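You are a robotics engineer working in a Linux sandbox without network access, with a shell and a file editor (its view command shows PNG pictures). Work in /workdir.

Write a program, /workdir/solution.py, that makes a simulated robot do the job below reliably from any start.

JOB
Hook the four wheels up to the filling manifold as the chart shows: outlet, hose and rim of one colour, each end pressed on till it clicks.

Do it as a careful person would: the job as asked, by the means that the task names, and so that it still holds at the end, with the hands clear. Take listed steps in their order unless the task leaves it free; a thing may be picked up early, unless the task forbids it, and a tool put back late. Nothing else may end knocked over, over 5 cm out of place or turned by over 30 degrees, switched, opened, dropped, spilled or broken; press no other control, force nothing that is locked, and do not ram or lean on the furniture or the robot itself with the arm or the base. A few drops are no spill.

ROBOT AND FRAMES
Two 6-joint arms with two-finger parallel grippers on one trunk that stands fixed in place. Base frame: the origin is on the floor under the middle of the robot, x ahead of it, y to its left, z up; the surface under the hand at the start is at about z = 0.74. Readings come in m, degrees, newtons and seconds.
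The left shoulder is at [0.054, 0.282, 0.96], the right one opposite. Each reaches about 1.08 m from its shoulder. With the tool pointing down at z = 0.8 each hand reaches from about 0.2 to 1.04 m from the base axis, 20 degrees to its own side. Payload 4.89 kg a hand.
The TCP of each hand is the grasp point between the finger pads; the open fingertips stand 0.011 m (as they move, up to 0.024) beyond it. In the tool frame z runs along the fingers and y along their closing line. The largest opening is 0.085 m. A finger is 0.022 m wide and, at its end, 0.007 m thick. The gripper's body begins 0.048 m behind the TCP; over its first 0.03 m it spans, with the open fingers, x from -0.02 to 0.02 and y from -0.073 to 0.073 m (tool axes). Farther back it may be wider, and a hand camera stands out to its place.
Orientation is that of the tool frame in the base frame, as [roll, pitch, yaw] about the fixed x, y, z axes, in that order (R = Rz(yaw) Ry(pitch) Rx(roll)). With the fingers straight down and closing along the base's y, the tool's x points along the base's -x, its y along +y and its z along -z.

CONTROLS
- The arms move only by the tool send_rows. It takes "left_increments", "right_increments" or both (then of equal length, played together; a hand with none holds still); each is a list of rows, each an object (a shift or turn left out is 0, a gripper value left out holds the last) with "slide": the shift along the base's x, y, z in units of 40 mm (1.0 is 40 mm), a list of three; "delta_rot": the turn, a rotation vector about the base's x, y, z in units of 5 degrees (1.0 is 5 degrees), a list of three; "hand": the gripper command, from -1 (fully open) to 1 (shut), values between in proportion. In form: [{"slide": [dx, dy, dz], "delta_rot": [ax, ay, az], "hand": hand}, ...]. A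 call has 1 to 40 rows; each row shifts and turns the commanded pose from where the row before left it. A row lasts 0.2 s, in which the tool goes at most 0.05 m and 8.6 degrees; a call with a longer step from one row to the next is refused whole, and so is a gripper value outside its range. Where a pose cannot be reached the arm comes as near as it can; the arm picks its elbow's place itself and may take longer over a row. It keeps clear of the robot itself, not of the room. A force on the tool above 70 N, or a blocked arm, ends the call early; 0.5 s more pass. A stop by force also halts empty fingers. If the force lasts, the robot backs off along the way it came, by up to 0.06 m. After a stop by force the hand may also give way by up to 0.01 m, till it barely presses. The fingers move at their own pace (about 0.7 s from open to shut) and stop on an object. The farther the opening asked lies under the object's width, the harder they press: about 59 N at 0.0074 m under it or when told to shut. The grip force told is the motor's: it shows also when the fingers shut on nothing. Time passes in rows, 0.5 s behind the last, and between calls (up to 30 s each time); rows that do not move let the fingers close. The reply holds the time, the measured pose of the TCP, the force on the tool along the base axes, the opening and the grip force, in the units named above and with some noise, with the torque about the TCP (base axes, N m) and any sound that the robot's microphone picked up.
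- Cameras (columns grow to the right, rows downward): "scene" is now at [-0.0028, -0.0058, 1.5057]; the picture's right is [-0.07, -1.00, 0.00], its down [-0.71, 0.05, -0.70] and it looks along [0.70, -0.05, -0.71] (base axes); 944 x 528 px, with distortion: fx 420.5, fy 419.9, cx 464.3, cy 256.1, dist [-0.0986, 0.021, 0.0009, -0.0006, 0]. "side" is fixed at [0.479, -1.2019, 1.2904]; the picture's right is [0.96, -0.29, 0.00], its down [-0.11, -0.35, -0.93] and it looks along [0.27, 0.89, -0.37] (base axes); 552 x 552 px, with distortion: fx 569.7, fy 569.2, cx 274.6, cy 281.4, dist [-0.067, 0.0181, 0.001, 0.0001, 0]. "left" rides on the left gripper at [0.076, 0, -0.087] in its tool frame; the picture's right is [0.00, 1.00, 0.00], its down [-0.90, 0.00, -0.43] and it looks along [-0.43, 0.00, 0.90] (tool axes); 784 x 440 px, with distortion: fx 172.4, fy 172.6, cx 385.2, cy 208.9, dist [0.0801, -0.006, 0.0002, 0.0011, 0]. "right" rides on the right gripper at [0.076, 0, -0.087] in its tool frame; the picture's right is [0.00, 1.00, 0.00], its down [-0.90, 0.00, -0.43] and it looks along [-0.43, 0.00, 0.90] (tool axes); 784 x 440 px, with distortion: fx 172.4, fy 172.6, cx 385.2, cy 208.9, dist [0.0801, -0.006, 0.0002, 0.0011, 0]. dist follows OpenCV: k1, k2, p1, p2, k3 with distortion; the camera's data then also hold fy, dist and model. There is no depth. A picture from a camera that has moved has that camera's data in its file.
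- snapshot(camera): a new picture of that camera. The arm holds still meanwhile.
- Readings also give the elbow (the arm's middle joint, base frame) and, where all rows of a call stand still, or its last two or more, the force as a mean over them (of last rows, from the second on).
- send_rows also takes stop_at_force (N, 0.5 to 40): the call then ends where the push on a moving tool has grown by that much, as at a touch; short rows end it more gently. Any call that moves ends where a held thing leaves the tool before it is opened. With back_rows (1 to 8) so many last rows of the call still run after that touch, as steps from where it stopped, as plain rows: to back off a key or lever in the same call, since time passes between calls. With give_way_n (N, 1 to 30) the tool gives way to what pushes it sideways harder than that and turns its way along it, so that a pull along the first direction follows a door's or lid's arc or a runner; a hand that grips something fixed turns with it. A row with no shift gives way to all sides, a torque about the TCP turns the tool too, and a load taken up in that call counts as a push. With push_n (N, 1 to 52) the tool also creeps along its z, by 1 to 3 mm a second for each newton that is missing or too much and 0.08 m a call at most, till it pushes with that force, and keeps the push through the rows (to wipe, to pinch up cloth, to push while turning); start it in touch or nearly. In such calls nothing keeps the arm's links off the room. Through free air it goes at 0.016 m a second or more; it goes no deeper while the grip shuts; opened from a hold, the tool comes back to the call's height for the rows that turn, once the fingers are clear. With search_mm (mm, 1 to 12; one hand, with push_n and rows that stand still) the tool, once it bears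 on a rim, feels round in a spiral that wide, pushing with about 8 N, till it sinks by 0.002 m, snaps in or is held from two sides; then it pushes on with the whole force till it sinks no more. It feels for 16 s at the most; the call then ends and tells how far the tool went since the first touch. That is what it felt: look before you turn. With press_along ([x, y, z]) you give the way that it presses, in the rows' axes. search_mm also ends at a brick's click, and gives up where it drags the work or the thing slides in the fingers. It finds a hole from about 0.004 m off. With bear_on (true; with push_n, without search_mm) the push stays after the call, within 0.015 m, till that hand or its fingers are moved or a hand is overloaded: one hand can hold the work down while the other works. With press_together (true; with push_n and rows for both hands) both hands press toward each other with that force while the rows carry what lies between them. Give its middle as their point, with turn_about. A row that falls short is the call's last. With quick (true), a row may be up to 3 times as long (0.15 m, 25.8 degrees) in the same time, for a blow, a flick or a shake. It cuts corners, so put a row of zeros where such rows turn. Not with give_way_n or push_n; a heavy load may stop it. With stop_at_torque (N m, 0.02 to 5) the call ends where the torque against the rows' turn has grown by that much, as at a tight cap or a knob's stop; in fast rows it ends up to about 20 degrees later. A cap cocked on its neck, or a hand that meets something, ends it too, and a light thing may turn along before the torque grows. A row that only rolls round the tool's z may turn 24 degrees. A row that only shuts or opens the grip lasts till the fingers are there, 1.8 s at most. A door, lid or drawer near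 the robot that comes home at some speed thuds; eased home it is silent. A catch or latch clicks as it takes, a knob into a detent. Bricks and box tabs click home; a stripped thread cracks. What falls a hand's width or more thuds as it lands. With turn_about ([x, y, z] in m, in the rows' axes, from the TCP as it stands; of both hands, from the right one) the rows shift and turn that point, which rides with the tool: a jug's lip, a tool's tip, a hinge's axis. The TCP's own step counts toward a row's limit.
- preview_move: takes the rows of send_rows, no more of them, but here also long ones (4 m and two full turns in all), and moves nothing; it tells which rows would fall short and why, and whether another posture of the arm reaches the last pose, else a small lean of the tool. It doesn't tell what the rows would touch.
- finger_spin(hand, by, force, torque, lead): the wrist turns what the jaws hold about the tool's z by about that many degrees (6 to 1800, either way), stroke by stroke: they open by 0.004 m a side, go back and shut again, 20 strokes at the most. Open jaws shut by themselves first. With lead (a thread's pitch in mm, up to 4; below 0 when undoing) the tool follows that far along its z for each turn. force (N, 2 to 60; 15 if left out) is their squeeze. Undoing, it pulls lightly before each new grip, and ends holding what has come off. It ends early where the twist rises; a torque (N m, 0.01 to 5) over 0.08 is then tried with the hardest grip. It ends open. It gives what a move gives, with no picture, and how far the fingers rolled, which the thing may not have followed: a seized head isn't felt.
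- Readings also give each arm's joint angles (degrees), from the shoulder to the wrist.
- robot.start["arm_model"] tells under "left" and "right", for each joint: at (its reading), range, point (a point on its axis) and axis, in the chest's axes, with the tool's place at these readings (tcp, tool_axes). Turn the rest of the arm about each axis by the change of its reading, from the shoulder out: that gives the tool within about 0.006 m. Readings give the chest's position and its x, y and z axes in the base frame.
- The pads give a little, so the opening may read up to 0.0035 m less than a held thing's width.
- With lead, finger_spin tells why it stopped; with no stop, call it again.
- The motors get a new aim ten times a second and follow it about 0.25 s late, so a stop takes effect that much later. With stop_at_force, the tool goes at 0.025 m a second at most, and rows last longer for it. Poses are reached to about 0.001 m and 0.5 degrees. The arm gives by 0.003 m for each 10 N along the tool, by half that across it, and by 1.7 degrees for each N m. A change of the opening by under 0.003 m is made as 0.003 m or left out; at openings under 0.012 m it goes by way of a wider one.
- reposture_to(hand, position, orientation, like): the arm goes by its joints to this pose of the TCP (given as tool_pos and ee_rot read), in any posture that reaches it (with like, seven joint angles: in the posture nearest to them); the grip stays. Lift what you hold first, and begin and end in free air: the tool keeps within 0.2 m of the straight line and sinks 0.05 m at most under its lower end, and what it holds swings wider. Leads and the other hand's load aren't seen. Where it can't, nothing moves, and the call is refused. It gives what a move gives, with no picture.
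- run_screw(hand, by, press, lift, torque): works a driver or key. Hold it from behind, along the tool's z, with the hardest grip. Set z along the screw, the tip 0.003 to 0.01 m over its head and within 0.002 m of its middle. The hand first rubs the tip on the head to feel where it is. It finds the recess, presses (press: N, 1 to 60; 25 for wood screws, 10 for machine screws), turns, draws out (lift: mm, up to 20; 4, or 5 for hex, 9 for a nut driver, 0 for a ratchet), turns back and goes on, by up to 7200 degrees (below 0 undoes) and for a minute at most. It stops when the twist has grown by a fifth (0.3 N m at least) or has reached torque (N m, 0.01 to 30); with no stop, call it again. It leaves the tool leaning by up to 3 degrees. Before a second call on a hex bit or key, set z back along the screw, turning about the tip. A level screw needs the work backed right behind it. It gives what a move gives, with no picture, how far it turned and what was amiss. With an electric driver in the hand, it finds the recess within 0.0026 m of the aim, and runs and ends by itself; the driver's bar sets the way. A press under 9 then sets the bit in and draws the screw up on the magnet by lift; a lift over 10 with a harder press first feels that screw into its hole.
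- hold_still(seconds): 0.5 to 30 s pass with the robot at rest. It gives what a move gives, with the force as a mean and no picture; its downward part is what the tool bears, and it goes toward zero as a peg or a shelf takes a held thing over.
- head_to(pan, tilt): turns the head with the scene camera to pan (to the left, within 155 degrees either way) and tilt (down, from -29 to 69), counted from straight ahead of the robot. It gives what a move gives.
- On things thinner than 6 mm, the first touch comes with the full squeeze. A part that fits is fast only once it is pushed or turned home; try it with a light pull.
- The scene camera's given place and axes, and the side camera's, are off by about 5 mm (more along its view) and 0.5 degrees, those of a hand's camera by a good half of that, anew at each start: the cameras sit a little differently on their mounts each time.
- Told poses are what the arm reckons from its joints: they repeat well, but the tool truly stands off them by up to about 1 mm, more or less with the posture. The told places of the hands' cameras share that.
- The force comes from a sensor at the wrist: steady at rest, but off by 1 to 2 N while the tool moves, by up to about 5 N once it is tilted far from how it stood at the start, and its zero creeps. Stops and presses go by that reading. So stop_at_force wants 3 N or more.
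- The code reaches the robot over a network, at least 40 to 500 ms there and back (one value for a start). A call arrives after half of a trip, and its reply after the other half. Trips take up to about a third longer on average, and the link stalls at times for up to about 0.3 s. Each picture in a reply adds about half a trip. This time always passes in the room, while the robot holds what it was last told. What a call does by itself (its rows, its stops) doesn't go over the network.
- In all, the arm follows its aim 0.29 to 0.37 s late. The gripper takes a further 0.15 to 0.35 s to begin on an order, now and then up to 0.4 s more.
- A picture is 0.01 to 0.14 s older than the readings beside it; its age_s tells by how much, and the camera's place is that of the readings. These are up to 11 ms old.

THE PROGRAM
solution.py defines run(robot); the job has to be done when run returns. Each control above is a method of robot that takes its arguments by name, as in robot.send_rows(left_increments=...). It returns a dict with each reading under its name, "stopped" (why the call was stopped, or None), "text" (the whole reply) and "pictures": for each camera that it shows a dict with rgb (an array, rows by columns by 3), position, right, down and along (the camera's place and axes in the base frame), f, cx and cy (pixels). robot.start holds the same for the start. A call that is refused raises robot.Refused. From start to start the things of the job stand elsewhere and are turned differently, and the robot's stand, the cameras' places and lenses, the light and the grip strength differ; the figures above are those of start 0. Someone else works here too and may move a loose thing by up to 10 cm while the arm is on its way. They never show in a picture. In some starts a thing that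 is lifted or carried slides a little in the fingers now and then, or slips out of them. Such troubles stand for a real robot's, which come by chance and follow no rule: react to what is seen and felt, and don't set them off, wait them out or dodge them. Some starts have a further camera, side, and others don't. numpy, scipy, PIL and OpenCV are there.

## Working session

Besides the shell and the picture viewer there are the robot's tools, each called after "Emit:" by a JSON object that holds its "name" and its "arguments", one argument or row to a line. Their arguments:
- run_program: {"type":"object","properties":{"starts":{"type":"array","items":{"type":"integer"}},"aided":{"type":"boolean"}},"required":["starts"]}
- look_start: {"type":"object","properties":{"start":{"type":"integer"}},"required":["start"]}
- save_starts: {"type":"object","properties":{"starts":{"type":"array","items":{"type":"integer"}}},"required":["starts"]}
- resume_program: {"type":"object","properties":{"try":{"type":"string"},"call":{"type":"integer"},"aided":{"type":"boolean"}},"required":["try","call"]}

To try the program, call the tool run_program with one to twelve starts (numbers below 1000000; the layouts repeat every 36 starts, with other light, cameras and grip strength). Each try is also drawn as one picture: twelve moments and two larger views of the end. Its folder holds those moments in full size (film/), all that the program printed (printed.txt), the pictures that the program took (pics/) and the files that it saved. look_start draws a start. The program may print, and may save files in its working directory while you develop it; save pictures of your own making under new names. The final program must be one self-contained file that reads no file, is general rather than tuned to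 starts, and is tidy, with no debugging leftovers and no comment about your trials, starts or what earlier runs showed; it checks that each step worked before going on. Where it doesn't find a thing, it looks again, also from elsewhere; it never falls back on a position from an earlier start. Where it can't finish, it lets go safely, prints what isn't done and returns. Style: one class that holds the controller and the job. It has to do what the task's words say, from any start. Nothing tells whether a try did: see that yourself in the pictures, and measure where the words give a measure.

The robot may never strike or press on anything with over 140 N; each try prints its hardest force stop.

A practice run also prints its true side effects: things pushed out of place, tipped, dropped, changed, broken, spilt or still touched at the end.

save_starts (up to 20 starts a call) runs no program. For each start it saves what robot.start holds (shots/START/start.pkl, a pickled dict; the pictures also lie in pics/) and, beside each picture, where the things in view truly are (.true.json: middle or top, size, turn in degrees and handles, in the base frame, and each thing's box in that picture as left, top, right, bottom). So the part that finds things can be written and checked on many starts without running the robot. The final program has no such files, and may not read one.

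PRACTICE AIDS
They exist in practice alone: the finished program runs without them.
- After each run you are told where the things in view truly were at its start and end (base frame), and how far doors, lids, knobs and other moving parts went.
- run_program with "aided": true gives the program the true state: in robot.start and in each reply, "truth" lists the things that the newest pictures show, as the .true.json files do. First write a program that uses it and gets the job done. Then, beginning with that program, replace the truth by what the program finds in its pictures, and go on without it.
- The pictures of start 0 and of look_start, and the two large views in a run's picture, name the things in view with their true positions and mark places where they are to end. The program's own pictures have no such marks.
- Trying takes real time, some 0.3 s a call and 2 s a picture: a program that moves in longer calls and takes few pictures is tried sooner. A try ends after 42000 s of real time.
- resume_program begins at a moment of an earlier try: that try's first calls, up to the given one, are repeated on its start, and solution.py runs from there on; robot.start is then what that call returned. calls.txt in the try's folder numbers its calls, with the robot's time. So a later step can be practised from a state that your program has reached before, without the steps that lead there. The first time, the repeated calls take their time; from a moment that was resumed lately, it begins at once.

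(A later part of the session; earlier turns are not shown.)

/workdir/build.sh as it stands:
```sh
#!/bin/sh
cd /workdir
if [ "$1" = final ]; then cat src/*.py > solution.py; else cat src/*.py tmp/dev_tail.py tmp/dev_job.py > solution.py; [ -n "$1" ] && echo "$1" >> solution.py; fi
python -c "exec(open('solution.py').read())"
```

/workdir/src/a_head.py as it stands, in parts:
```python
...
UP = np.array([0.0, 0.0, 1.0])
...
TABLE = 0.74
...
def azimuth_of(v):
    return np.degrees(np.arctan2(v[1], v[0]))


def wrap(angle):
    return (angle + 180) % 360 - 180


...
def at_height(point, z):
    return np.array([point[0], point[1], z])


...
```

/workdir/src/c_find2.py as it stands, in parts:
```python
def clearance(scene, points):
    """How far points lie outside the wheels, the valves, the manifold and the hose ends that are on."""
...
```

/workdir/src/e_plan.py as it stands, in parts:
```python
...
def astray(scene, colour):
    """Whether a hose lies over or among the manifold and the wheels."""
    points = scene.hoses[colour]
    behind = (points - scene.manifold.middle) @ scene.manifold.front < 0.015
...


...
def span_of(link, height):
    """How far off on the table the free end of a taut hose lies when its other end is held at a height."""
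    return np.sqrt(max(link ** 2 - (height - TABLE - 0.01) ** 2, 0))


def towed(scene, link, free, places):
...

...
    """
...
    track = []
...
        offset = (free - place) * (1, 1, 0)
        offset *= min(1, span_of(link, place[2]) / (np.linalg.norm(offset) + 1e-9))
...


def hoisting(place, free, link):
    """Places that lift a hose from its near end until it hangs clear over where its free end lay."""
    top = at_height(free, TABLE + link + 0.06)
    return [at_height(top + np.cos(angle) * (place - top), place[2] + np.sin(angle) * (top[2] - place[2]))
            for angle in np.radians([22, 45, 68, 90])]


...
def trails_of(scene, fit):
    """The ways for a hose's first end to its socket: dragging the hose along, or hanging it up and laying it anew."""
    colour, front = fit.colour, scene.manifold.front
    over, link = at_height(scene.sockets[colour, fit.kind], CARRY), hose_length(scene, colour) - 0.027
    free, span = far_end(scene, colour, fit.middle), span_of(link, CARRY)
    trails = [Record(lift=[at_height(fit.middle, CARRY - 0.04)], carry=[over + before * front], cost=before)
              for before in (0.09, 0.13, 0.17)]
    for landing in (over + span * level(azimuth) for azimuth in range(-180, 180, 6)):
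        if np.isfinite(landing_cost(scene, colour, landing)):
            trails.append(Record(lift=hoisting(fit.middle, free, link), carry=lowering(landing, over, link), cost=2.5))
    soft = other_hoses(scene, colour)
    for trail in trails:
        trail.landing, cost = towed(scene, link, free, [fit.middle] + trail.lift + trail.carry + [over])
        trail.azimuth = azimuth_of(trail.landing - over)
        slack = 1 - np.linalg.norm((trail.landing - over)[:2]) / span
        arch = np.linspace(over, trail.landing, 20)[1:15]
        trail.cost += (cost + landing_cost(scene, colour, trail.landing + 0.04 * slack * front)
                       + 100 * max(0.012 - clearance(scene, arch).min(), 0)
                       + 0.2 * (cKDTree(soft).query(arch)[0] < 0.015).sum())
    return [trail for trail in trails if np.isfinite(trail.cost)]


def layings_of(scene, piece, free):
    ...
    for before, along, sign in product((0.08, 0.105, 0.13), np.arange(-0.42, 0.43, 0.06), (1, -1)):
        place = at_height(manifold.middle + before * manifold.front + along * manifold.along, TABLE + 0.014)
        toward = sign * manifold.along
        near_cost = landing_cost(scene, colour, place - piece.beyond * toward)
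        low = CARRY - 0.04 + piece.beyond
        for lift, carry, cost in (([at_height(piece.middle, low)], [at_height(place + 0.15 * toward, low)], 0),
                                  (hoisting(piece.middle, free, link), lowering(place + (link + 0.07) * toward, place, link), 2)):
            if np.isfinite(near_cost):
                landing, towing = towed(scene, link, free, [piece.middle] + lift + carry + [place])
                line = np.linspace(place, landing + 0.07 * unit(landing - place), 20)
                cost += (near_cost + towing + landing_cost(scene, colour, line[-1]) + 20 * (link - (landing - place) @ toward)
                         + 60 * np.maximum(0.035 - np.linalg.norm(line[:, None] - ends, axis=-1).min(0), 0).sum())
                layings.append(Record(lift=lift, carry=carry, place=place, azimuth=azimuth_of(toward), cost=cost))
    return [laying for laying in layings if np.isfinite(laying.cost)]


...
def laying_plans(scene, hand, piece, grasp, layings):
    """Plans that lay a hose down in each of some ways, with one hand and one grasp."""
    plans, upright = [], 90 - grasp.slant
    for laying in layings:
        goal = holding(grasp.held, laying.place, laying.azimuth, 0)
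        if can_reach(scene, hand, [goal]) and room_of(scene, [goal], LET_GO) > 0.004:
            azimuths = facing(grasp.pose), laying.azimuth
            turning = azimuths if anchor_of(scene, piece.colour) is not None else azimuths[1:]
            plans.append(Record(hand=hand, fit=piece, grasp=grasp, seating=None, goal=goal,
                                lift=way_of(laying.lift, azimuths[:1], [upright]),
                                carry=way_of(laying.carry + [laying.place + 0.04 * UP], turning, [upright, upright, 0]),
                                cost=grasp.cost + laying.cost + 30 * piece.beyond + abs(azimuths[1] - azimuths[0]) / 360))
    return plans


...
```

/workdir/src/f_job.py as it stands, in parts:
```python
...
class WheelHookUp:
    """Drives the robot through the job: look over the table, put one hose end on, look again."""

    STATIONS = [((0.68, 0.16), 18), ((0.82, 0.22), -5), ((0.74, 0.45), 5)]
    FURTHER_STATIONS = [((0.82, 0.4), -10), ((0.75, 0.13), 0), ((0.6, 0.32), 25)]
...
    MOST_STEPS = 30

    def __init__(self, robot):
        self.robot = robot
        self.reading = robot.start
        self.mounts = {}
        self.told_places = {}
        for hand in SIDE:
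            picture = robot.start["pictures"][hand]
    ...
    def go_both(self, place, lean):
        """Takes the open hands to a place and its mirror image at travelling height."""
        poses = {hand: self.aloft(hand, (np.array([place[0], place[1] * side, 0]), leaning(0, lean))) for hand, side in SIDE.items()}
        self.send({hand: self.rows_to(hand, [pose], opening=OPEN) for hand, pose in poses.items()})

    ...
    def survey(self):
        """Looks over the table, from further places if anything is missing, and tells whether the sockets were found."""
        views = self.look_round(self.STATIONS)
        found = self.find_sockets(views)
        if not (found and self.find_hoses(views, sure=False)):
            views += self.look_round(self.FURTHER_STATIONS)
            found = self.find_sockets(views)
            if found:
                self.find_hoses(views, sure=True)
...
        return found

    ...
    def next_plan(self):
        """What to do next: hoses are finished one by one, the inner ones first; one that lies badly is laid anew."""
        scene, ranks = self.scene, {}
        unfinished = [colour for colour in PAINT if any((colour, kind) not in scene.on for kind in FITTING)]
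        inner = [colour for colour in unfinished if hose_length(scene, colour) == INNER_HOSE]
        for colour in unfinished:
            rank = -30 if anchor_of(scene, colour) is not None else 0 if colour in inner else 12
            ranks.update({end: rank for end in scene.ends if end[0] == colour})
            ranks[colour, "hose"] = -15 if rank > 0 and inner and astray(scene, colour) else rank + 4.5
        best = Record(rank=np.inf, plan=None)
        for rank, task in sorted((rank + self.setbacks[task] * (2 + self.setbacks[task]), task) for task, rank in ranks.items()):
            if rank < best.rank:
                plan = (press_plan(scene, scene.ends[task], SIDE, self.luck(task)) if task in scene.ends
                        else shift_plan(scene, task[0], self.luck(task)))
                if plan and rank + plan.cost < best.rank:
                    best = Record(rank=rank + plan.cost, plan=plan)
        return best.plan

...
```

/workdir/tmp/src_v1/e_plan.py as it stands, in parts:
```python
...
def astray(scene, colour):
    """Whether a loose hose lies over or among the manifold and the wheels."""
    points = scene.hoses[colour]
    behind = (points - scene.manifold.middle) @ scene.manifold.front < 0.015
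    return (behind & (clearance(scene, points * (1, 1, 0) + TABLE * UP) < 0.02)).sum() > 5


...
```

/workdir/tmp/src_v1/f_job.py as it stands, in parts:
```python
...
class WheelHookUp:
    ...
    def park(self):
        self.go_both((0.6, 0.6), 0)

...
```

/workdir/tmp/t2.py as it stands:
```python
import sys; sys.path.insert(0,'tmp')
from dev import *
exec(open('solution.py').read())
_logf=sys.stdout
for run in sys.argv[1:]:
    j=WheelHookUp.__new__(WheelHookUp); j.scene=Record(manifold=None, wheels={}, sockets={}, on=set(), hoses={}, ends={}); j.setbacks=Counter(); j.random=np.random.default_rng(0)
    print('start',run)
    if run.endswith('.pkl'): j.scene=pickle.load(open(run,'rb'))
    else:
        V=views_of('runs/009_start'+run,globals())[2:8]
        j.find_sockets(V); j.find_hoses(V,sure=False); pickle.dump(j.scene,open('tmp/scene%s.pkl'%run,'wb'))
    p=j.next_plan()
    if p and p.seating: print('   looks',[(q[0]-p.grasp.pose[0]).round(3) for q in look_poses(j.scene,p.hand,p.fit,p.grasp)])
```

```bash
cd /workdir && python - <<'EOF'
p='/workdir/src/e_plan.py'; s=open(p).read()
a=s.index('def towed('); b=s.index('def hoisting(')
s=s[:a]+'''def towed(scene, link, free, places):
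    """Where a hose's free end comes to lie when the hose is led through some places, and what that way costs.

    It costs to draw the end over things, and to push the hose together or swing it round while its end lies.
    """
    path = np.vstack([np.linspace(start, end, 1 + int(np.linalg.norm(end - start) / 0.025), endpoint=False)
                      for start, end in zip(places, places[1:])] + [places[-1]])
    track = []
    for place in path:
        offset = (free - place) * (1, 1, 0)
        offset *= min(1, span_of(link, place[2]) / (np.linalg.norm(offset) + 1e-9))
        free = at_height(place + offset, max(TABLE + 0.01, place[2] - link))
        track.append(free)
    track = np.array(track)
    chords = (track - path) / link
    flatness = np.linalg.norm(chords[:, :2], axis=1)
    caught = sum(clearance(scene, path + part * link * chords) < 0.005 for part in (0.7, 0.85, 1))
    snags = np.linalg.norm(np.diff(track[:, :2], axis=0), axis=1) @ (caught * flatness)[1:]
    pushed = np.maximum(-np.diff(np.linalg.norm(chords, axis=1)), 0).sum()
    swung = np.abs(wrap(np.diff(azimuth_of(chords.T)))) @ (np.minimum(flatness[1:], flatness[:-1]) > 0.15)
    return free, 10 * snags + 12 * pushed ** 2 + (swung / 90) ** 2


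'''+s[b:]
s=s.replace("trail.landing, snags = towed","trail.landing, cost = towed").replace("trail.cost += (snags + 8 * slack ** 2 + landing_cost","trail.cost += (cost + landing_cost")
s=s.replace("landing, snags = towed(scene, link, free, [piece","landing, towing = towed(scene, link, free, [piece").replace("near_cost + snags +","near_cost + towing +")
s=s.replace("15 * piece.beyond","30 * piece.beyond")
s=s.replace('''    return (behind & (clearance(scene, points * (1, 1, 0) + TABLE * UP) < 0.02)).sum() > 5''','''    return (behind & (clearance(scene, points * (1, 1, 0) + (TABLE + 0.03) * UP) < 0.005)).sum() > 5''')
open(p,'w').write(s)
p='/workdir/src/f_job.py'; s=open(p).read()
s=s.replace("self.go_both((0.6, 0.6), 0)","self.go_both(*self.PARKING)").replace("    MOST_STEPS = 30","    PARKING = ((0.52, 0.66), 0)\n    MOST_STEPS = 30").replace("else rank + 5","else rank + 4.5")
open(p,'w').write(s)
EOF
./build.sh && python tmp/t2.py 0 1 2 3 6 12 15 17 24 26 30 31 2>&1 | grep -v 'looks' | cut -c1-200
```

```text
start 0
    plan 0.4s blue chuck right blue chuck cost 6.1 | grasp c0.1 slant 45 open 0.036 az 92 at [ 0.73 -0.43  0.75] | seat az 90 c0.0 | hang True land [ 0.71 -0.01]
    plan 0.6s blue plug left blue plug cost 5.1 | grasp c4.2 slant 65 open 0.036 az -90 at [ 0.72 -0.08  0.75] | seat az -110 c0.0 | hang False land [ 0.73 -0.24]
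    plan 0.1s yellow chuck None
    plan 2.6s yellow plug left yellow plug cost 6.0 | grasp c0.6 slant 55 open 0.036 az -93 at [0.76 0.4  0.75] | seat az -110 c0.0 | hang True land [ 0.67 -0.16]
    plan 2.6s blue shift right blue hose cost 5.4 | grasp c0.7 slant 90 open 0.036 az 90 at [ 0.73 -0.38  0.74] beyond 0.06 | hang True to [ 0.68 -0.43  0.78] az 91
    plan 0.4s yellow shift left yellow hose cost 5.5 | grasp c0.7 slant 90 open 0.036 az -91 at [0.75 0.36 0.74] beyond 0.06 | hang False to [ 0.67 -0.25  0.78] az 91
STEP 0 left blue plug cost 5.1 | grasp c4.2 slant 65 open 0.036 az -90 at [ 0.72 -0.08  0.75] | seat az -110 c0.0 | hang False land [ 0.73 -0.24]
start 1
    plan 0.3s blue chuck right blue chuck cost 8.3 | grasp c3.3 slant 45 open 0.036 az 92 at [ 0.73 -0.48  0.75] | seat az 100 c0.0 | hang True land [ 0.71 -0.11]
    plan 0.4s blue plug right blue plug cost 3.5 | grasp c2.3 slant 45 open 0.027 az -89 at [ 0.72 -0.14  0.75] | seat az -80 c0.0 | hang False land [ 0.72 -0.34]
    plan 0.4s yellow chuck right yellow chuck cost 6.2 | grasp c1.9 slant 45 open 0.036 az 98 at [ 0.74 -0.02  0.75] | seat az 90 c0.0 | hang True land [0.72 0.12]
    plan 0.9s yellow plug right yellow plug cost 3.8 | grasp c0.1 slant 45 open 0.036 az -83 at [0.7  0.32 0.75] | seat az 120 c0.0 | hang True land [0.69 0.12]
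STEP 0 right blue plug cost 3.5 | grasp c2.3 slant 45 open 0.027 az -89 at [ 0.72 -0.14  0.75] | seat az -80 c0.0 | hang False land [ 0.72 -0.34]
start 2
    plan 0.3s blue chuck right blue chuck cost 9.2 | grasp c4.9 slant 55 open 0.027 az 92 at [ 0.74 -0.41  0.75] | seat az 100 c0.0 | hang True land [ 0.72 -0.02]
    plan 0.2s blue plug left blue plug cost 4.8 | grasp c3.2 slant 65 open 0.027 az -88 at [ 0.73 -0.07  0.75] | seat az -90 c0.3 | hang False land [ 0.73 -0.28]
    plan 0.5s yellow chuck right yellow chuck cost 5.3 | grasp c0.6 slant 55 open 0.036 az 95 at [0.72 0.04 0.75] | seat az 90 c0.0 | hang True land [0.7  0.16]
    plan 1.0s yellow plug right yellow plug cost 4.4 | grasp c0.1 slant 45 open 0.036 az -85 at [0.69 0.38 0.75] | seat az 110 c0.0 | hang False land [0.7  0.13]
STEP 0 right yellow plug cost 4.4 | grasp c0.1 slant 45 open 0.036 az -85 at [0.69 0.38 0.75] | seat az 110 c0.0 | hang False land [0.7  0.13]
start 3
    plan 4.9s green shift left green hose cost 9.0 | grasp c0.7 slant 90 open 0.036 az 90 at [ 0.71 -0.19  0.74] beyond 0.06 | hang True to [0.72 0.03 0.78] az 90
STEP 0 left green hose cost 9.0 | grasp c0.7 slant 90 open 0.036 az 90 at [ 0.71 -0.19  0.74] beyond 0.06 | hang True to [0.72 0.03 0.78] az 90
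start 6
INCOMPLETE 6 ['red chuck']
    plan 3.2s red shift left red hose cost 7.7 | grasp c1.7 slant 65 open 0.036 az -149 at [0.98 0.02 0.81] beyond 0.06 | hang False to [ 0.67 -0.29  0.77] az 90
STEP 0 left red hose cost 7.7 | grasp c1.7 slant 65 open 0.036 az -149 at [0.98 0.02 0.81] beyond 0.06 | hang False to [ 0.67 -0.29  0.77] az 90
start 12
    plan 2.0s red shift right red hose cost 6.3 | grasp c0.1 slant 90 open 0.036 az -56 at [ 0.68 -0.25  0.76] beyond 0.06 | hang True to [0.67 0.24 0.77] az -89
STEP 0 right red hose cost 6.3 | grasp c0.1 slant 90 open 0.036 az -56 at [ 0.68 -0.25  0.76] beyond 0.06 | hang True to [0.67 0.24 0.77] az -89
start 15
    plan 1.0s blue chuck right blue chuck cost 7.8 | grasp c0.1 slant 45 open 0.036 az 1 at [ 0.74 -0.41  0.75] | seat az 90 c0.0 | hang True land [ 0.7  -0.03]
    plan 1.4s blue plug right blue plug cost 4.4 | grasp c0.1 slant 45 open 0.036 az 147 at [ 1.07 -0.5   0.75] | seat az 110 c0.0 | hang True land [0.69 0.17]
    plan 0.1s yellow chuck None
    plan 2.4s yellow plug left yellow plug cost 5.9 | grasp c0.3 slant 45 open 0.036 az -86 at [0.71 0.39 0.75] | seat az 70 c0.0 | hang False land [0.74 0.15]
STEP 0 right blue plug cost 4.4 | grasp c0.1 slant 45 open 0.036 az 147 at [ 1.07 -0.5   0.75] | seat az 110 c0.0 | hang True land [0.69 0.17]
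start 17
    plan 0.2s blue chuck right blue chuck cost 11.5 | grasp c3.1 slant 65 open 0.027 az 92 at [ 0.73 -0.28  0.75] | seat az 40 c0.0 | hang True land [0.71 0.1 ]
    plan 0.7s blue plug left blue plug cost 1.6 | grasp c1.1 slant 45 open 0.036 az -89 at [0.72 0.06 0.75] | seat az -110 c0.0 | hang False land [ 0.72 -0.19]
    plan 0.3s yellow chuck left yellow chuck cost 5.8 | grasp c1.1 slant 45 open 0.036 az 85 at [0.73 0.14 0.75] | seat az -90 c0.0 | hang False land [ 0.75 -0.01]
    plan 0.9s yellow plug left yellow plug cost 4.4 | grasp c0.1 slant 45 open 0.036 az -94 at [0.76 0.48 0.75] | seat az -120 c0.0 | hang True land [ 0.69 -0.12]
STEP 0 left blue plug cost 1.6 | grasp c1.1 slant 45 open 0.036 az -89 at [0.72 0.06 0.75] | seat az -110 c0.0 | hang False land [ 0.72 -0.19]
start 24
    plan 3.6s red shift left red hose cost 15.1 | grasp c5.2 slant 65 open 0.036 az -70 at [0.7  0.25 0.74] beyond 0.16 | hang True to [0.67 0.24 0.78] az -90
    plan 0.3s blue chuck right blue chuck cost 5.3 | grasp c0.1 slant 45 open 0.036 az 92 at [ 0.74 -0.44  0.75] | seat az 90 c0.0 | hang True land [ 0.7  -0.02]
    plan 0.5s blue plug right blue plug cost 1.9 | grasp c0.1 slant 45 open 0.036 az -89 at [ 0.73 -0.1   0.75] | seat az -70 c0.0 | hang False land [ 0.72 -0.23]
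    plan 0.5s yellow chuck left yellow chuck cost 4.1 | grasp c0.6 slant 45 open 0.036 az 93 at [0.72 0.03 0.75] | seat az -100 c0.0 | hang False land [ 0.73 -0.07]
    plan 1.8s yellow plug right yellow plug cost 8.6 | grasp c3.7 slant 45 open 0.027 az -88 at [0.7  0.37 0.75] | seat az 110 c0.0 | hang True land [0.67 0.21]
STEP 0 left red hose cost 15.1 | grasp c5.2 slant 65 open 0.036 az -70 at [0.7  0.25 0.74] beyond 0.16 | hang True to [0.67 0.24 0.78] az -90
start 26
    plan 2.7s green shift right green hose cost 10.1 | grasp c2.0 slant 65 open 0.036 az 163 at [ 1.01 -0.34  0.74] beyond 0.16 | hang True to [ 0.69 -0.22  0.78] az 90
STEP 0 right green hose cost 10.1 | grasp c2.0 slant 65 open 0.036 az 163 at [ 1.01 -0.34  0.74] beyond 0.16 | hang True to [ 0.69 -0.22  0.78] az 90
start 30
    plan 2.4s green shift right green hose cost 5.4 | grasp c0.4 slant 90 open 0.036 az -144 at [0.75 0.03 0.78] beyond 0.10 | hang False to [0.67 0.12 0.77] az -90
STEP 0 right green hose cost 5.4 | grasp c0.4 slant 90 open 0.036 az -144 at [0.75 0.03 0.78] beyond 0.10 | hang False to [0.67 0.12 0.77] az -90
start 31
    plan 0.2s blue chuck right blue chuck cost 12.5 | grasp c1.9 slant 65 open 0.027 az 95 at [ 0.75 -0.42  0.75] | seat az 40 c0.0 | hang True land [ 0.72 -0.03]
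    plan 0.4s blue plug left blue plug cost 9.5 | grasp c8.2 slant 65 open 0.036 az -87 at [ 0.73 -0.07  0.75] | seat az -90 c0.3 | hang False land [ 0.73 -0.28]
    plan 0.1s yellow chuck None
    plan 1.7s yellow plug right yellow plug cost 4.7 | grasp c0.1 slant 45 open 0.036 az -85 at [0.71 0.36 0.75] | seat az 110 c0.0 | hang True land [0.71 0.18]
    plan 1.8s blue shift right blue hose cost 7.4 | grasp c2.0 slant 65 open 0.036 az -79 at [ 0.74 -0.16  0.74] beyond 0.10 | hang True to [ 0.72 -0.29  0.78] az -89
    plan 1.5s yellow shift left yellow hose cost 6.2 | grasp c1.1 slant 90 open 0.036 az -84 at [0.71 0.32 0.74] beyond 0.06 | hang False to [ 0.67 -0.24  0.78] az 91
STEP 0 right yellow plug cost 4.7 | grasp c0.1 slant 45 open 0.036 az -85 at [0.71 0.36 0.75] | seat az 110 c0.0 | hang True land [0.71 0.18]
```

```bash
cd /workdir && ls && wc -l src/* && cat build.sh && cat src/a_head.py src/b_vision.py
```

```text
build.sh
pics
runs
shots
solution.py
src
start0
tmp
  154 src/a_head.py
  178 src/b_vision.py
  110 src/c_find.py
  225 src/c_find2.py
   64 src/d_arm.py
  396 src/e_plan.py
  366 src/f_job.py
 1493 total
#!/bin/sh
cd /workdir
if [ "$1" = final ]; then cat src/*.py > solution.py; else cat src/*.py tmp/dev_tail.py tmp/dev_job.py > solution.py; [ -n "$1" ] && echo "$1" >> solution.py; fi
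python -c "exec(open('solution.py').read())"
"""Hooks four wheels up to a filling manifold: outlet, hose and rim of one colour.

The hand cameras find the outlets, the valves and the hose ends by fitting their known shapes to
pictures from several places. Each end is taken with the tool leaning against its axis, stood
upright over its socket and pressed on until it is heard to snap.
"""
from collections import Counter
from functools import lru_cache
from itertools import permutations, product
from types import SimpleNamespace as Record

import cv2
import numpy as np
from scipy.ndimage import gaussian_filter1d, map_coordinates
from scipy.optimize import least_squares
from scipy.sparse.csgraph import connected_components, dijkstra, minimum_spanning_tree
from scipy.spatial import cKDTree
from scipy.spatial.transform import Rotation

UP = np.array([0.0, 0.0, 1.0])
DOWN = -UP
SIDE = {"left": 1, "right": -1}

# Paint: hue in degrees, hue tolerance as a slope, chroma of the pure paint.
PAINT = {"red": (1, 0.25, 0.60), "yellow": (47, 0.22, 0.62), "green": (138, 0.25, 0.50), "blue": (222, 0.11, 0.54)}

# Sizes of the work, in metres.
TABLE = 0.74
TYRE_RADIUS, TYRE_TOP = 0.081, TABLE + 0.046
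RIM_RADIUS, RIM_TOP = 0.060, TABLE + 0.042
VALVE_OFFSET, VALVE_TOP = 0.033, TABLE + 0.078
STEM_LENGTH = 0.056
OUTLET_PITCH, OUTLET_TOP = 0.05, TABLE + 0.068
GRIP_WIDTH, HOSE_WIDTH = 0.018, 0.007

# Hose ends, along their axis from the middle of the coloured grip: parts as (from, to, radius,
# material), the tip, the place where the hose begins, and the grip's height once it is seated.
FITTING = {
    "plug": Record(tip=0.0355, tail=-0.0225, seated=OUTLET_TOP + 0.0205, parts=[
        (-0.032, -0.023, 0.0038, "paint"), (-0.023, -0.0125, 0.0052, "steel"), (-0.0125, 0.0125, 0.0092, "paint"),
        (0.0125, 0.0205, 0.0083, "steel"), (0.0205, 0.0355, 0.0036, "steel")]),
    "chuck": Record(tip=0.0225, tail=-0.0205, seated=VALVE_TOP + 0.013, parts=[
        (-0.03, -0.021, 0.0038, "paint"), (-0.021, -0.0105, 0.0052, "steel"), (-0.0105, 0.0105, 0.0092, "paint"),
        (0.0105, 0.022, 0.0085, "brass")]),
}
INNER_HOSE, OUTER_HOSE = 0.30, 0.44

CARRY = TABLE + 0.165
ENTERED = 0.008
GOOD_FIT = 0.45
APPROACH = 0.055
OPEN, LET_GO = 0.085, 0.032
ROW_SHIFT, ROW_TURN = 0.035, 8.0

# The hand camera as built, in the tool frame: its place and its right, down and along axes.
CAMERA_PLACE = np.array([0.0757, 0.0, -0.0862])
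CAMERA_AXES = np.array([[0, 1, 0], [-0.9027, 0, -0.4303], [-0.4303, 0, 0.9027]])

# Straight edges of the open gripper's outline on its +y side, in the tool frame.
GRIPPER_EDGES = np.array([
    [[0.00778, 0.04354, 0.01196], [0.0081, 0.04946, 0.01183]],
    [[-0.00638, 0.04298, 0.01178], [0.00586, 0.04308, 0.01202]],
    [[-0.01325, 0.04381, -0.0227], [-0.01355, 0.04411, 0.00785]],
    [[0.0181, 0.02117, -0.05858], [0.01787, 0.03015, -0.0481]],
    [[0.00801, 0.00914, -0.04697], [0.00794, 0.01521, -0.04693]],
    [[0.00486, 0.00182, -0.04693], [0.00758, 0.00732, -0.04695]],
    [[0.00838, 0.05089, 0.01009], [0.00842, 0.0509, 0.00493]],
])


# ---------------------------------------------------------------- geometry

def unit(v):
    v = np.asarray(v, float)
    return v / max(np.linalg.norm(v), 1e-12)


def level(azimuth):
    """The horizontal unit vector at an azimuth in degrees."""
    return np.array([np.cos(np.radians(azimuth)), np.sin(np.radians(azimuth)), 0.0])


def azimuth_of(v):
    return np.degrees(np.arctan2(v[1], v[0]))


def wrap(angle):
    return (angle + 180) % 360 - 180


def turn(axis, degrees):
    return Rotation.from_rotvec(unit(axis) * np.radians(degrees)).as_matrix()


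def frame(z, toward_x):
    """The rotation with this z axis whose x axis lies as near as it can to toward_x."""
    z = unit(z)
    x = unit(toward_x - z * (z @ toward_x))
    return np.column_stack([x, np.cross(z, x), z])


def across(axis):
    """Two unit vectors square to the axis; the first is the one that points most upward."""
    return frame(axis, UP if abs(axis[2]) < 0.999 else level(0)).T[:2]


def at_height(point, z):
    return np.array([point[0], point[1], z])


CIRCLE = np.column_stack([np.cos(np.arange(16) * np.pi / 8), np.sin(np.arange(16) * np.pi / 8)])


def cone(origin, axis, start, end, radius, end_radius=None):
    """Points on both end circles of a round part."""
    ring = 1.013 * CIRCLE @ across(axis)
    return np.vstack([origin + axis * start + ring * radius, origin + axis * end + ring * (end_radius or radius)])


def finger_reach(opening):
    """How far the fingertips stand beyond the TCP."""
    return 0.024 - 0.013 * (max(opening - 0.01, 0) / 0.075) ** 2


def gripper_blocks(opening):
    """The gripper as blocks in the tool frame, each (z, x from, x to, y from, y to) at both its ends."""
    w, tip = opening / 2, finger_reach(opening)
    knee = -0.068 - 0.6 * (0.024 - tip)
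    finger = [
        [(tip, -0.011, 0.011, w, w + 0.007), (tip - 0.0375, -0.011, 0.011, w, w + 0.007)],
        [(tip - 0.007, -0.009, 0.009, w + 0.005, w + 0.012), (tip - 0.042, -0.011, 0.011, w + 0.005, w + 0.015)],
        [(tip - 0.041, -0.014, 0.014, w, w + 0.032), (knee, -0.014, 0.014, 0.03, 0.069 + 0.05 * w)],
        [(tip - 0.043, -0.0195, 0.0195, w, w + 0.014), (-0.062, -0.0195, 0.0195, 0.007, 0.03)],
        [(knee, -0.014, 0.014, 0.03, 0.069), (-0.095, -0.014, 0.014, 0.03, 0.045 + 0.5 * w)],
    ]
    mirrored = [[(z, x0, x1, -y1, -y0) for z, x0, x1, y0, y1 in block] for block in finger]
    return finger + mirrored + [
        [(-0.048, -0.014, 0.014, -0.022, 0.022), (-0.092, -0.022, 0.022, -0.04, 0.04)],
        [(-0.092, -0.036, 0.036, -0.036, 0.036), (-0.16, -0.036, 0.036, -0.036, 0.036)],
        [(-0.08, -0.061, -0.035, -0.019, 0.019), (-0.126, -0.061, -0.035, -0.019, 0.019)],
        [(-0.08, 0.068, 0.092, -0.021, 0.021), (-0.12, 0.04, 0.102, -0.021, 0.021)],
    ]


def block_points(block, spacing):
    """A grid of points through a block."""
    ends = np.array(block)
    counts = [int(size / spacing) + 2 for size in
              (np.ptp(ends[:, 0]), np.max(ends[:, 2] - ends[:, 1]), np.max(ends[:, 4] - ends[:, 3]))]
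    s, u, v = (g.ravel() for g in np.meshgrid(*(np.linspace(0, 1, n) for n in counts)))
    z, x0, x1, y0, y1 = (ends[0] + s[:, None] * (ends[1] - ends[0])).T
    return np.column_stack([x0 + u * (x1 - x0), y0 + v * (y1 - y0), z])


# ---------------------------------------------------------------- pictures

def lens_of(picture):
    return Record(f=picture["f"], fy=picture.get("fy", picture["f"]), cx=picture["cx"], cy=picture["cy"],
                  dist=np.array(picture.get("dist", np.zeros(5)), float))


def pixels_of(lens, local):
    """Pixels of points given in a camera's own axes; points outside its field land far off."""
    depth = np.maximum(local[..., 2], 1e-4)
    x, y = local[..., 0] / depth, local[..., 1] / depth
    r2 = x * x + y * y
    k1, k2, p1, p2, k3 = lens.dist
    gain = 1 + r2 * (k1 + r2 * (k2 + r2 * k3))
    uv = np.stack([lens.f * (x * gain + 2 * p1 * x * y + p2 * (r2 + 2 * x * x)) + lens.cx,
                   lens.fy * (y * gain + p1 * (r2 + 2 * y * y) + 2 * p2 * x * y) + lens.cy], -1)
    wide = r2 > 8
    uv[wide] = np.stack([x[wide], y[wide]], -1) / np.sqrt(r2[wide])[:, None] * 700 + (lens.cx, lens.cy)
    return uv


def project(view, points):
    return pixels_of(view.lens, (np.atleast_2d(points) - view.place) @ view.axes.T)


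def rays_of(view, uv):
    lens = view.lens
    matrix = np.array([[lens.f, 0, lens.cx], [0, lens.fy, lens.cy], [0, 0, 1]])
    flat = cv2.undistortPointsIter(np.asarray(uv, float).reshape(-1, 1, 2), matrix, lens.dist, None, None,
                                   (3, 30, 1e-8)).reshape(-1, 2)
    return np.column_stack([flat, np.ones(len(flat))]) @ view.axes


def sample(image, uv):
    """The image between its pixels; zero outside."""
    flat = uv.reshape(-1, 2)
    return map_coordinates(image, [flat[:, 1], flat[:, 0]], order=1).reshape(uv.shape[:-1])


def outline_mask(shape, outlines, grow=0):
    """The pixels inside the convex hulls of some sets of image points."""
    mask = np.zeros(shape, np.uint8)
    for uv in outlines:
        cv2.fillConvexPoly(mask, cv2.convexHull(np.round(uv * 8).astype(np.int32)), 1, shift=3)
    return cv2.dilate(mask, np.ones((2 * grow + 1, 2 * grow + 1), np.uint8)).astype(bool)


def paint_maps(rgb):
    """How much of each paint every pixel shows, and its brightness, after balancing the grey."""
    rgb = rgb.astype(np.float32)
    some = rgb[::4, ::4].reshape(-1, 3)
    grey = some[(some.max(1) < 245) & (some.min(1) > 60) & (np.ptp(some, axis=1) < 0.25 * some.max(1))]
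    if len(grey) > 100:
        rgb /= np.median(grey / grey.mean(1, keepdims=True), 0)
    red, green, blue = np.moveaxis(rgb, 2, 0)
    value = rgb.max(2)
    u, v = (red - (green + blue) / 2) / (value + 15), 0.866 * (green - blue) / (value + 15)
    maps = {}
    for colour, (hue, slope, chroma) in PAINT.items():
        pure = np.array(cv2.cvtColor(np.float32([[[hue, 1, 1]]]), cv2.COLOR_HSV2RGB)[0, 0], float)
        cos, sin = unit([pure[0] - (pure[1] + pure[2]) / 2, 0.866 * (pure[1] - pure[2])])
        along, off = u * cos + v * sin, v * cos - u * sin
        share = np.clip((along - 0.07) / (0.88 * chroma - 0.07), 0, 1) * np.clip((value - 20) / 45, 0, 1)
        maps[colour] = (share * np.exp(-(off / (0.025 + slope * np.abs(along))) ** 4)).astype(np.float32)
    return maps, value / 255


def camera_mount(pictures):
    """Where a hand camera truly sits (place and axes in the tool frame), from the open gripper's outline."""
    lens = lens_of(pictures[0])
    along = np.linspace(0, 1, 7)[None, :, None]
    half = GRIPPER_EDGES[:, None, 0] * (1 - along) + GRIPPER_EDGES[:, None, 1] * along
    edges = np.concatenate([half, half[:, ::-1] * (1, -1, 1)])

    def mount(x):
        return Record(place=CAMERA_PLACE + x[3:6], axes=Rotation.from_rotvec(x[:3]).as_matrix() @ CAMERA_AXES, lens=lens)

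    x = np.zeros(7)
    run = np.gradient(project(mount(x), edges), axis=1)
    normal = np.stack([run[..., 1], -run[..., 0]], -1) / np.linalg.norm(run, axis=-1, keepdims=True)
    greys = [picture["rgb"].max(2) / 255.0 for picture in pictures]
    for reach in (13, 5, 3):
        steps = np.arange(-reach, reach + 0.1, 0.25)
        start = project(mount(x), edges)
        lines = start[..., None, :] + steps[:, None] * normal[..., None, :]
        rise = np.array([gaussian_filter1d(sample(grey, lines), 3, order=1, mode="nearest") for grey in greys])
        weight = np.clip(rise.max(-1) / 0.025 - 0.3, 0, 1)
        peak = np.clip(rise - 0.6 * rise.max(-1, keepdims=True), 0, None) + 1e-12
        peak *= np.abs(steps - steps[rise.argmax(-1)][..., None]) < 2
        found = peak @ steps / peak.sum(-1)

        def misfit(x):
            """The last parameter is how far blur moves all edges outward."""
            off = ((project(mount(x), edges) - start) * normal).sum(-1) + x[6] - found
            return np.r_[(weight * off).ravel() / np.sqrt(len(greys)), x[:3] / 0.001, x[3:6] / 0.01, x[6]]

        x = least_squares(misfit, x, loss="soft_l1", f_scale=reach / 8, x_scale=[0.003] * 6 + [1]).x
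    return mount(x)


def tool_rotation(picture):
    return np.array([picture["right"], picture["down"], picture["along"]], float).T @ CAMERA_AXES


def make_view(picture, mount, told_place, opening):
    """A hand camera's picture with its true pose, its paint maps and what the gripper leaves open."""
    rotation = tool_rotation(picture)
    position = picture["position"] - rotation @ told_place
    view = Record(lens=mount.lens, place=position + rotation @ mount.place, axes=mount.axes @ rotation.T,
                  tool=(position, rotation))
    view.paint, view.value = paint_maps(picture["rgb"])
    blocks = [project(mount, block_points(block, 0.02)) for block in gripper_blocks(opening)[:-2]]
    view.open = (~outline_mask(view.value.shape, blocks, 1)).astype(np.float32)
    view.open[:2] = view.open[-2:] = view.open[:, :2] = view.open[:, -2:] = 0
    return view


def patch_around(view, points, images, weight):
    """The pixels around some points of a view: where they are, what the images show there, their weights."""
    uv = project(view, points)
    size = np.ptp(uv, axis=0).max()
    if size > 400:
        return None
    inside = outline_mask(weight.shape, [uv], int(3 + 0.08 * size)) & (weight > 0)
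    stride = 1 + int(np.sqrt(inside.sum() / 2500))
    rows, columns = np.nonzero(inside[::stride, ::stride])
    rows, columns = rows * stride, columns * stride
    if len(rows) < 40:
        return None
    shown = np.column_stack([image[rows, columns] for image in images])
    return Record(view=view, uv=np.column_stack([columns, rows]).astype(np.float32), weight=weight[rows, columns],
                  shown=shown, ground=np.zeros_like(shown), blur=1.6 + 0.7 * stride)


def paint_over(patch, solids):
    """What a patch would show of convex solids, each (points, values), the farthest drawn first."""
    drawn = patch.ground
    for points, values in sorted(solids, key=lambda solid: -np.linalg.norm(solid[0].mean(0) - patch.view.place)):
        hull = cv2.convexHull(project(patch.view, points).astype(np.float32))[:, 0].astype(float)
        run = np.roll(hull, -1, 0) - hull
        normal = np.column_stack([run[:, 1], -run[:, 0]]) / (np.linalg.norm(run, axis=1)[:, None] + 1e-9)
        outside = (normal @ patch.uv.T - (normal * hull).sum(1)[:, None]).max(0)
        cover = np.clip(0.5 - outside / patch.blur, 0, 1)[:, None]
        drawn = drawn + cover * (np.asarray(values) - drawn)
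    return drawn


def misfit_of(solids, patches):
    """The share, 0 to 1, of what is drawn or shown in which solids and patches differ."""
    wrong = total = 0
    for patch in patches:
        drawn = paint_over(patch, solids)
        wrong += (np.clip(np.abs(drawn - patch.shown) - 0.2, 0, 0.6) / 0.6).max(1) @ patch.weight / len(patch.uv)
        total += (np.maximum(drawn, patch.shown) - patch.ground).max(1) @ patch.weight / len(patch.uv)
    return wrong / max(total, 1e-6)


def fit_solids(solids_at, patches, spread, rounds=12):
    """Fits solids to patches. Gives the parameters (zero at first, likely within spread) and the misfit."""
    spread = np.asarray(spread, float)

    def residuals(x):
        solids = solids_at(x)
        parts = [((paint_over(patch, solids) - patch.shown) * patch.weight[:, None]).ravel() for patch in patches]
        return np.concatenate(parts + [0.5 * x / spread])

    x, steps = np.zeros(len(spread)), np.where(spread < 0.01, 0.0002, 0.01)
    for _ in range(rounds):
        now = residuals(x)
        slopes = np.column_stack([residuals(x + step) - now for step in np.diag(steps)])
        trust = 1 / np.sqrt(1 + (now / 0.4) ** 2)
        trust[-len(x):] = 1
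        move = np.linalg.solve(slopes.T @ (slopes * trust[:, None]), -slopes.T @ (now * trust))
        x = x + steps * move / max(1, np.abs(move).max() / 15)
        if np.abs(move).max() < 0.3:
            break
    return x, misfit_of(solids_at(x), patches)
```

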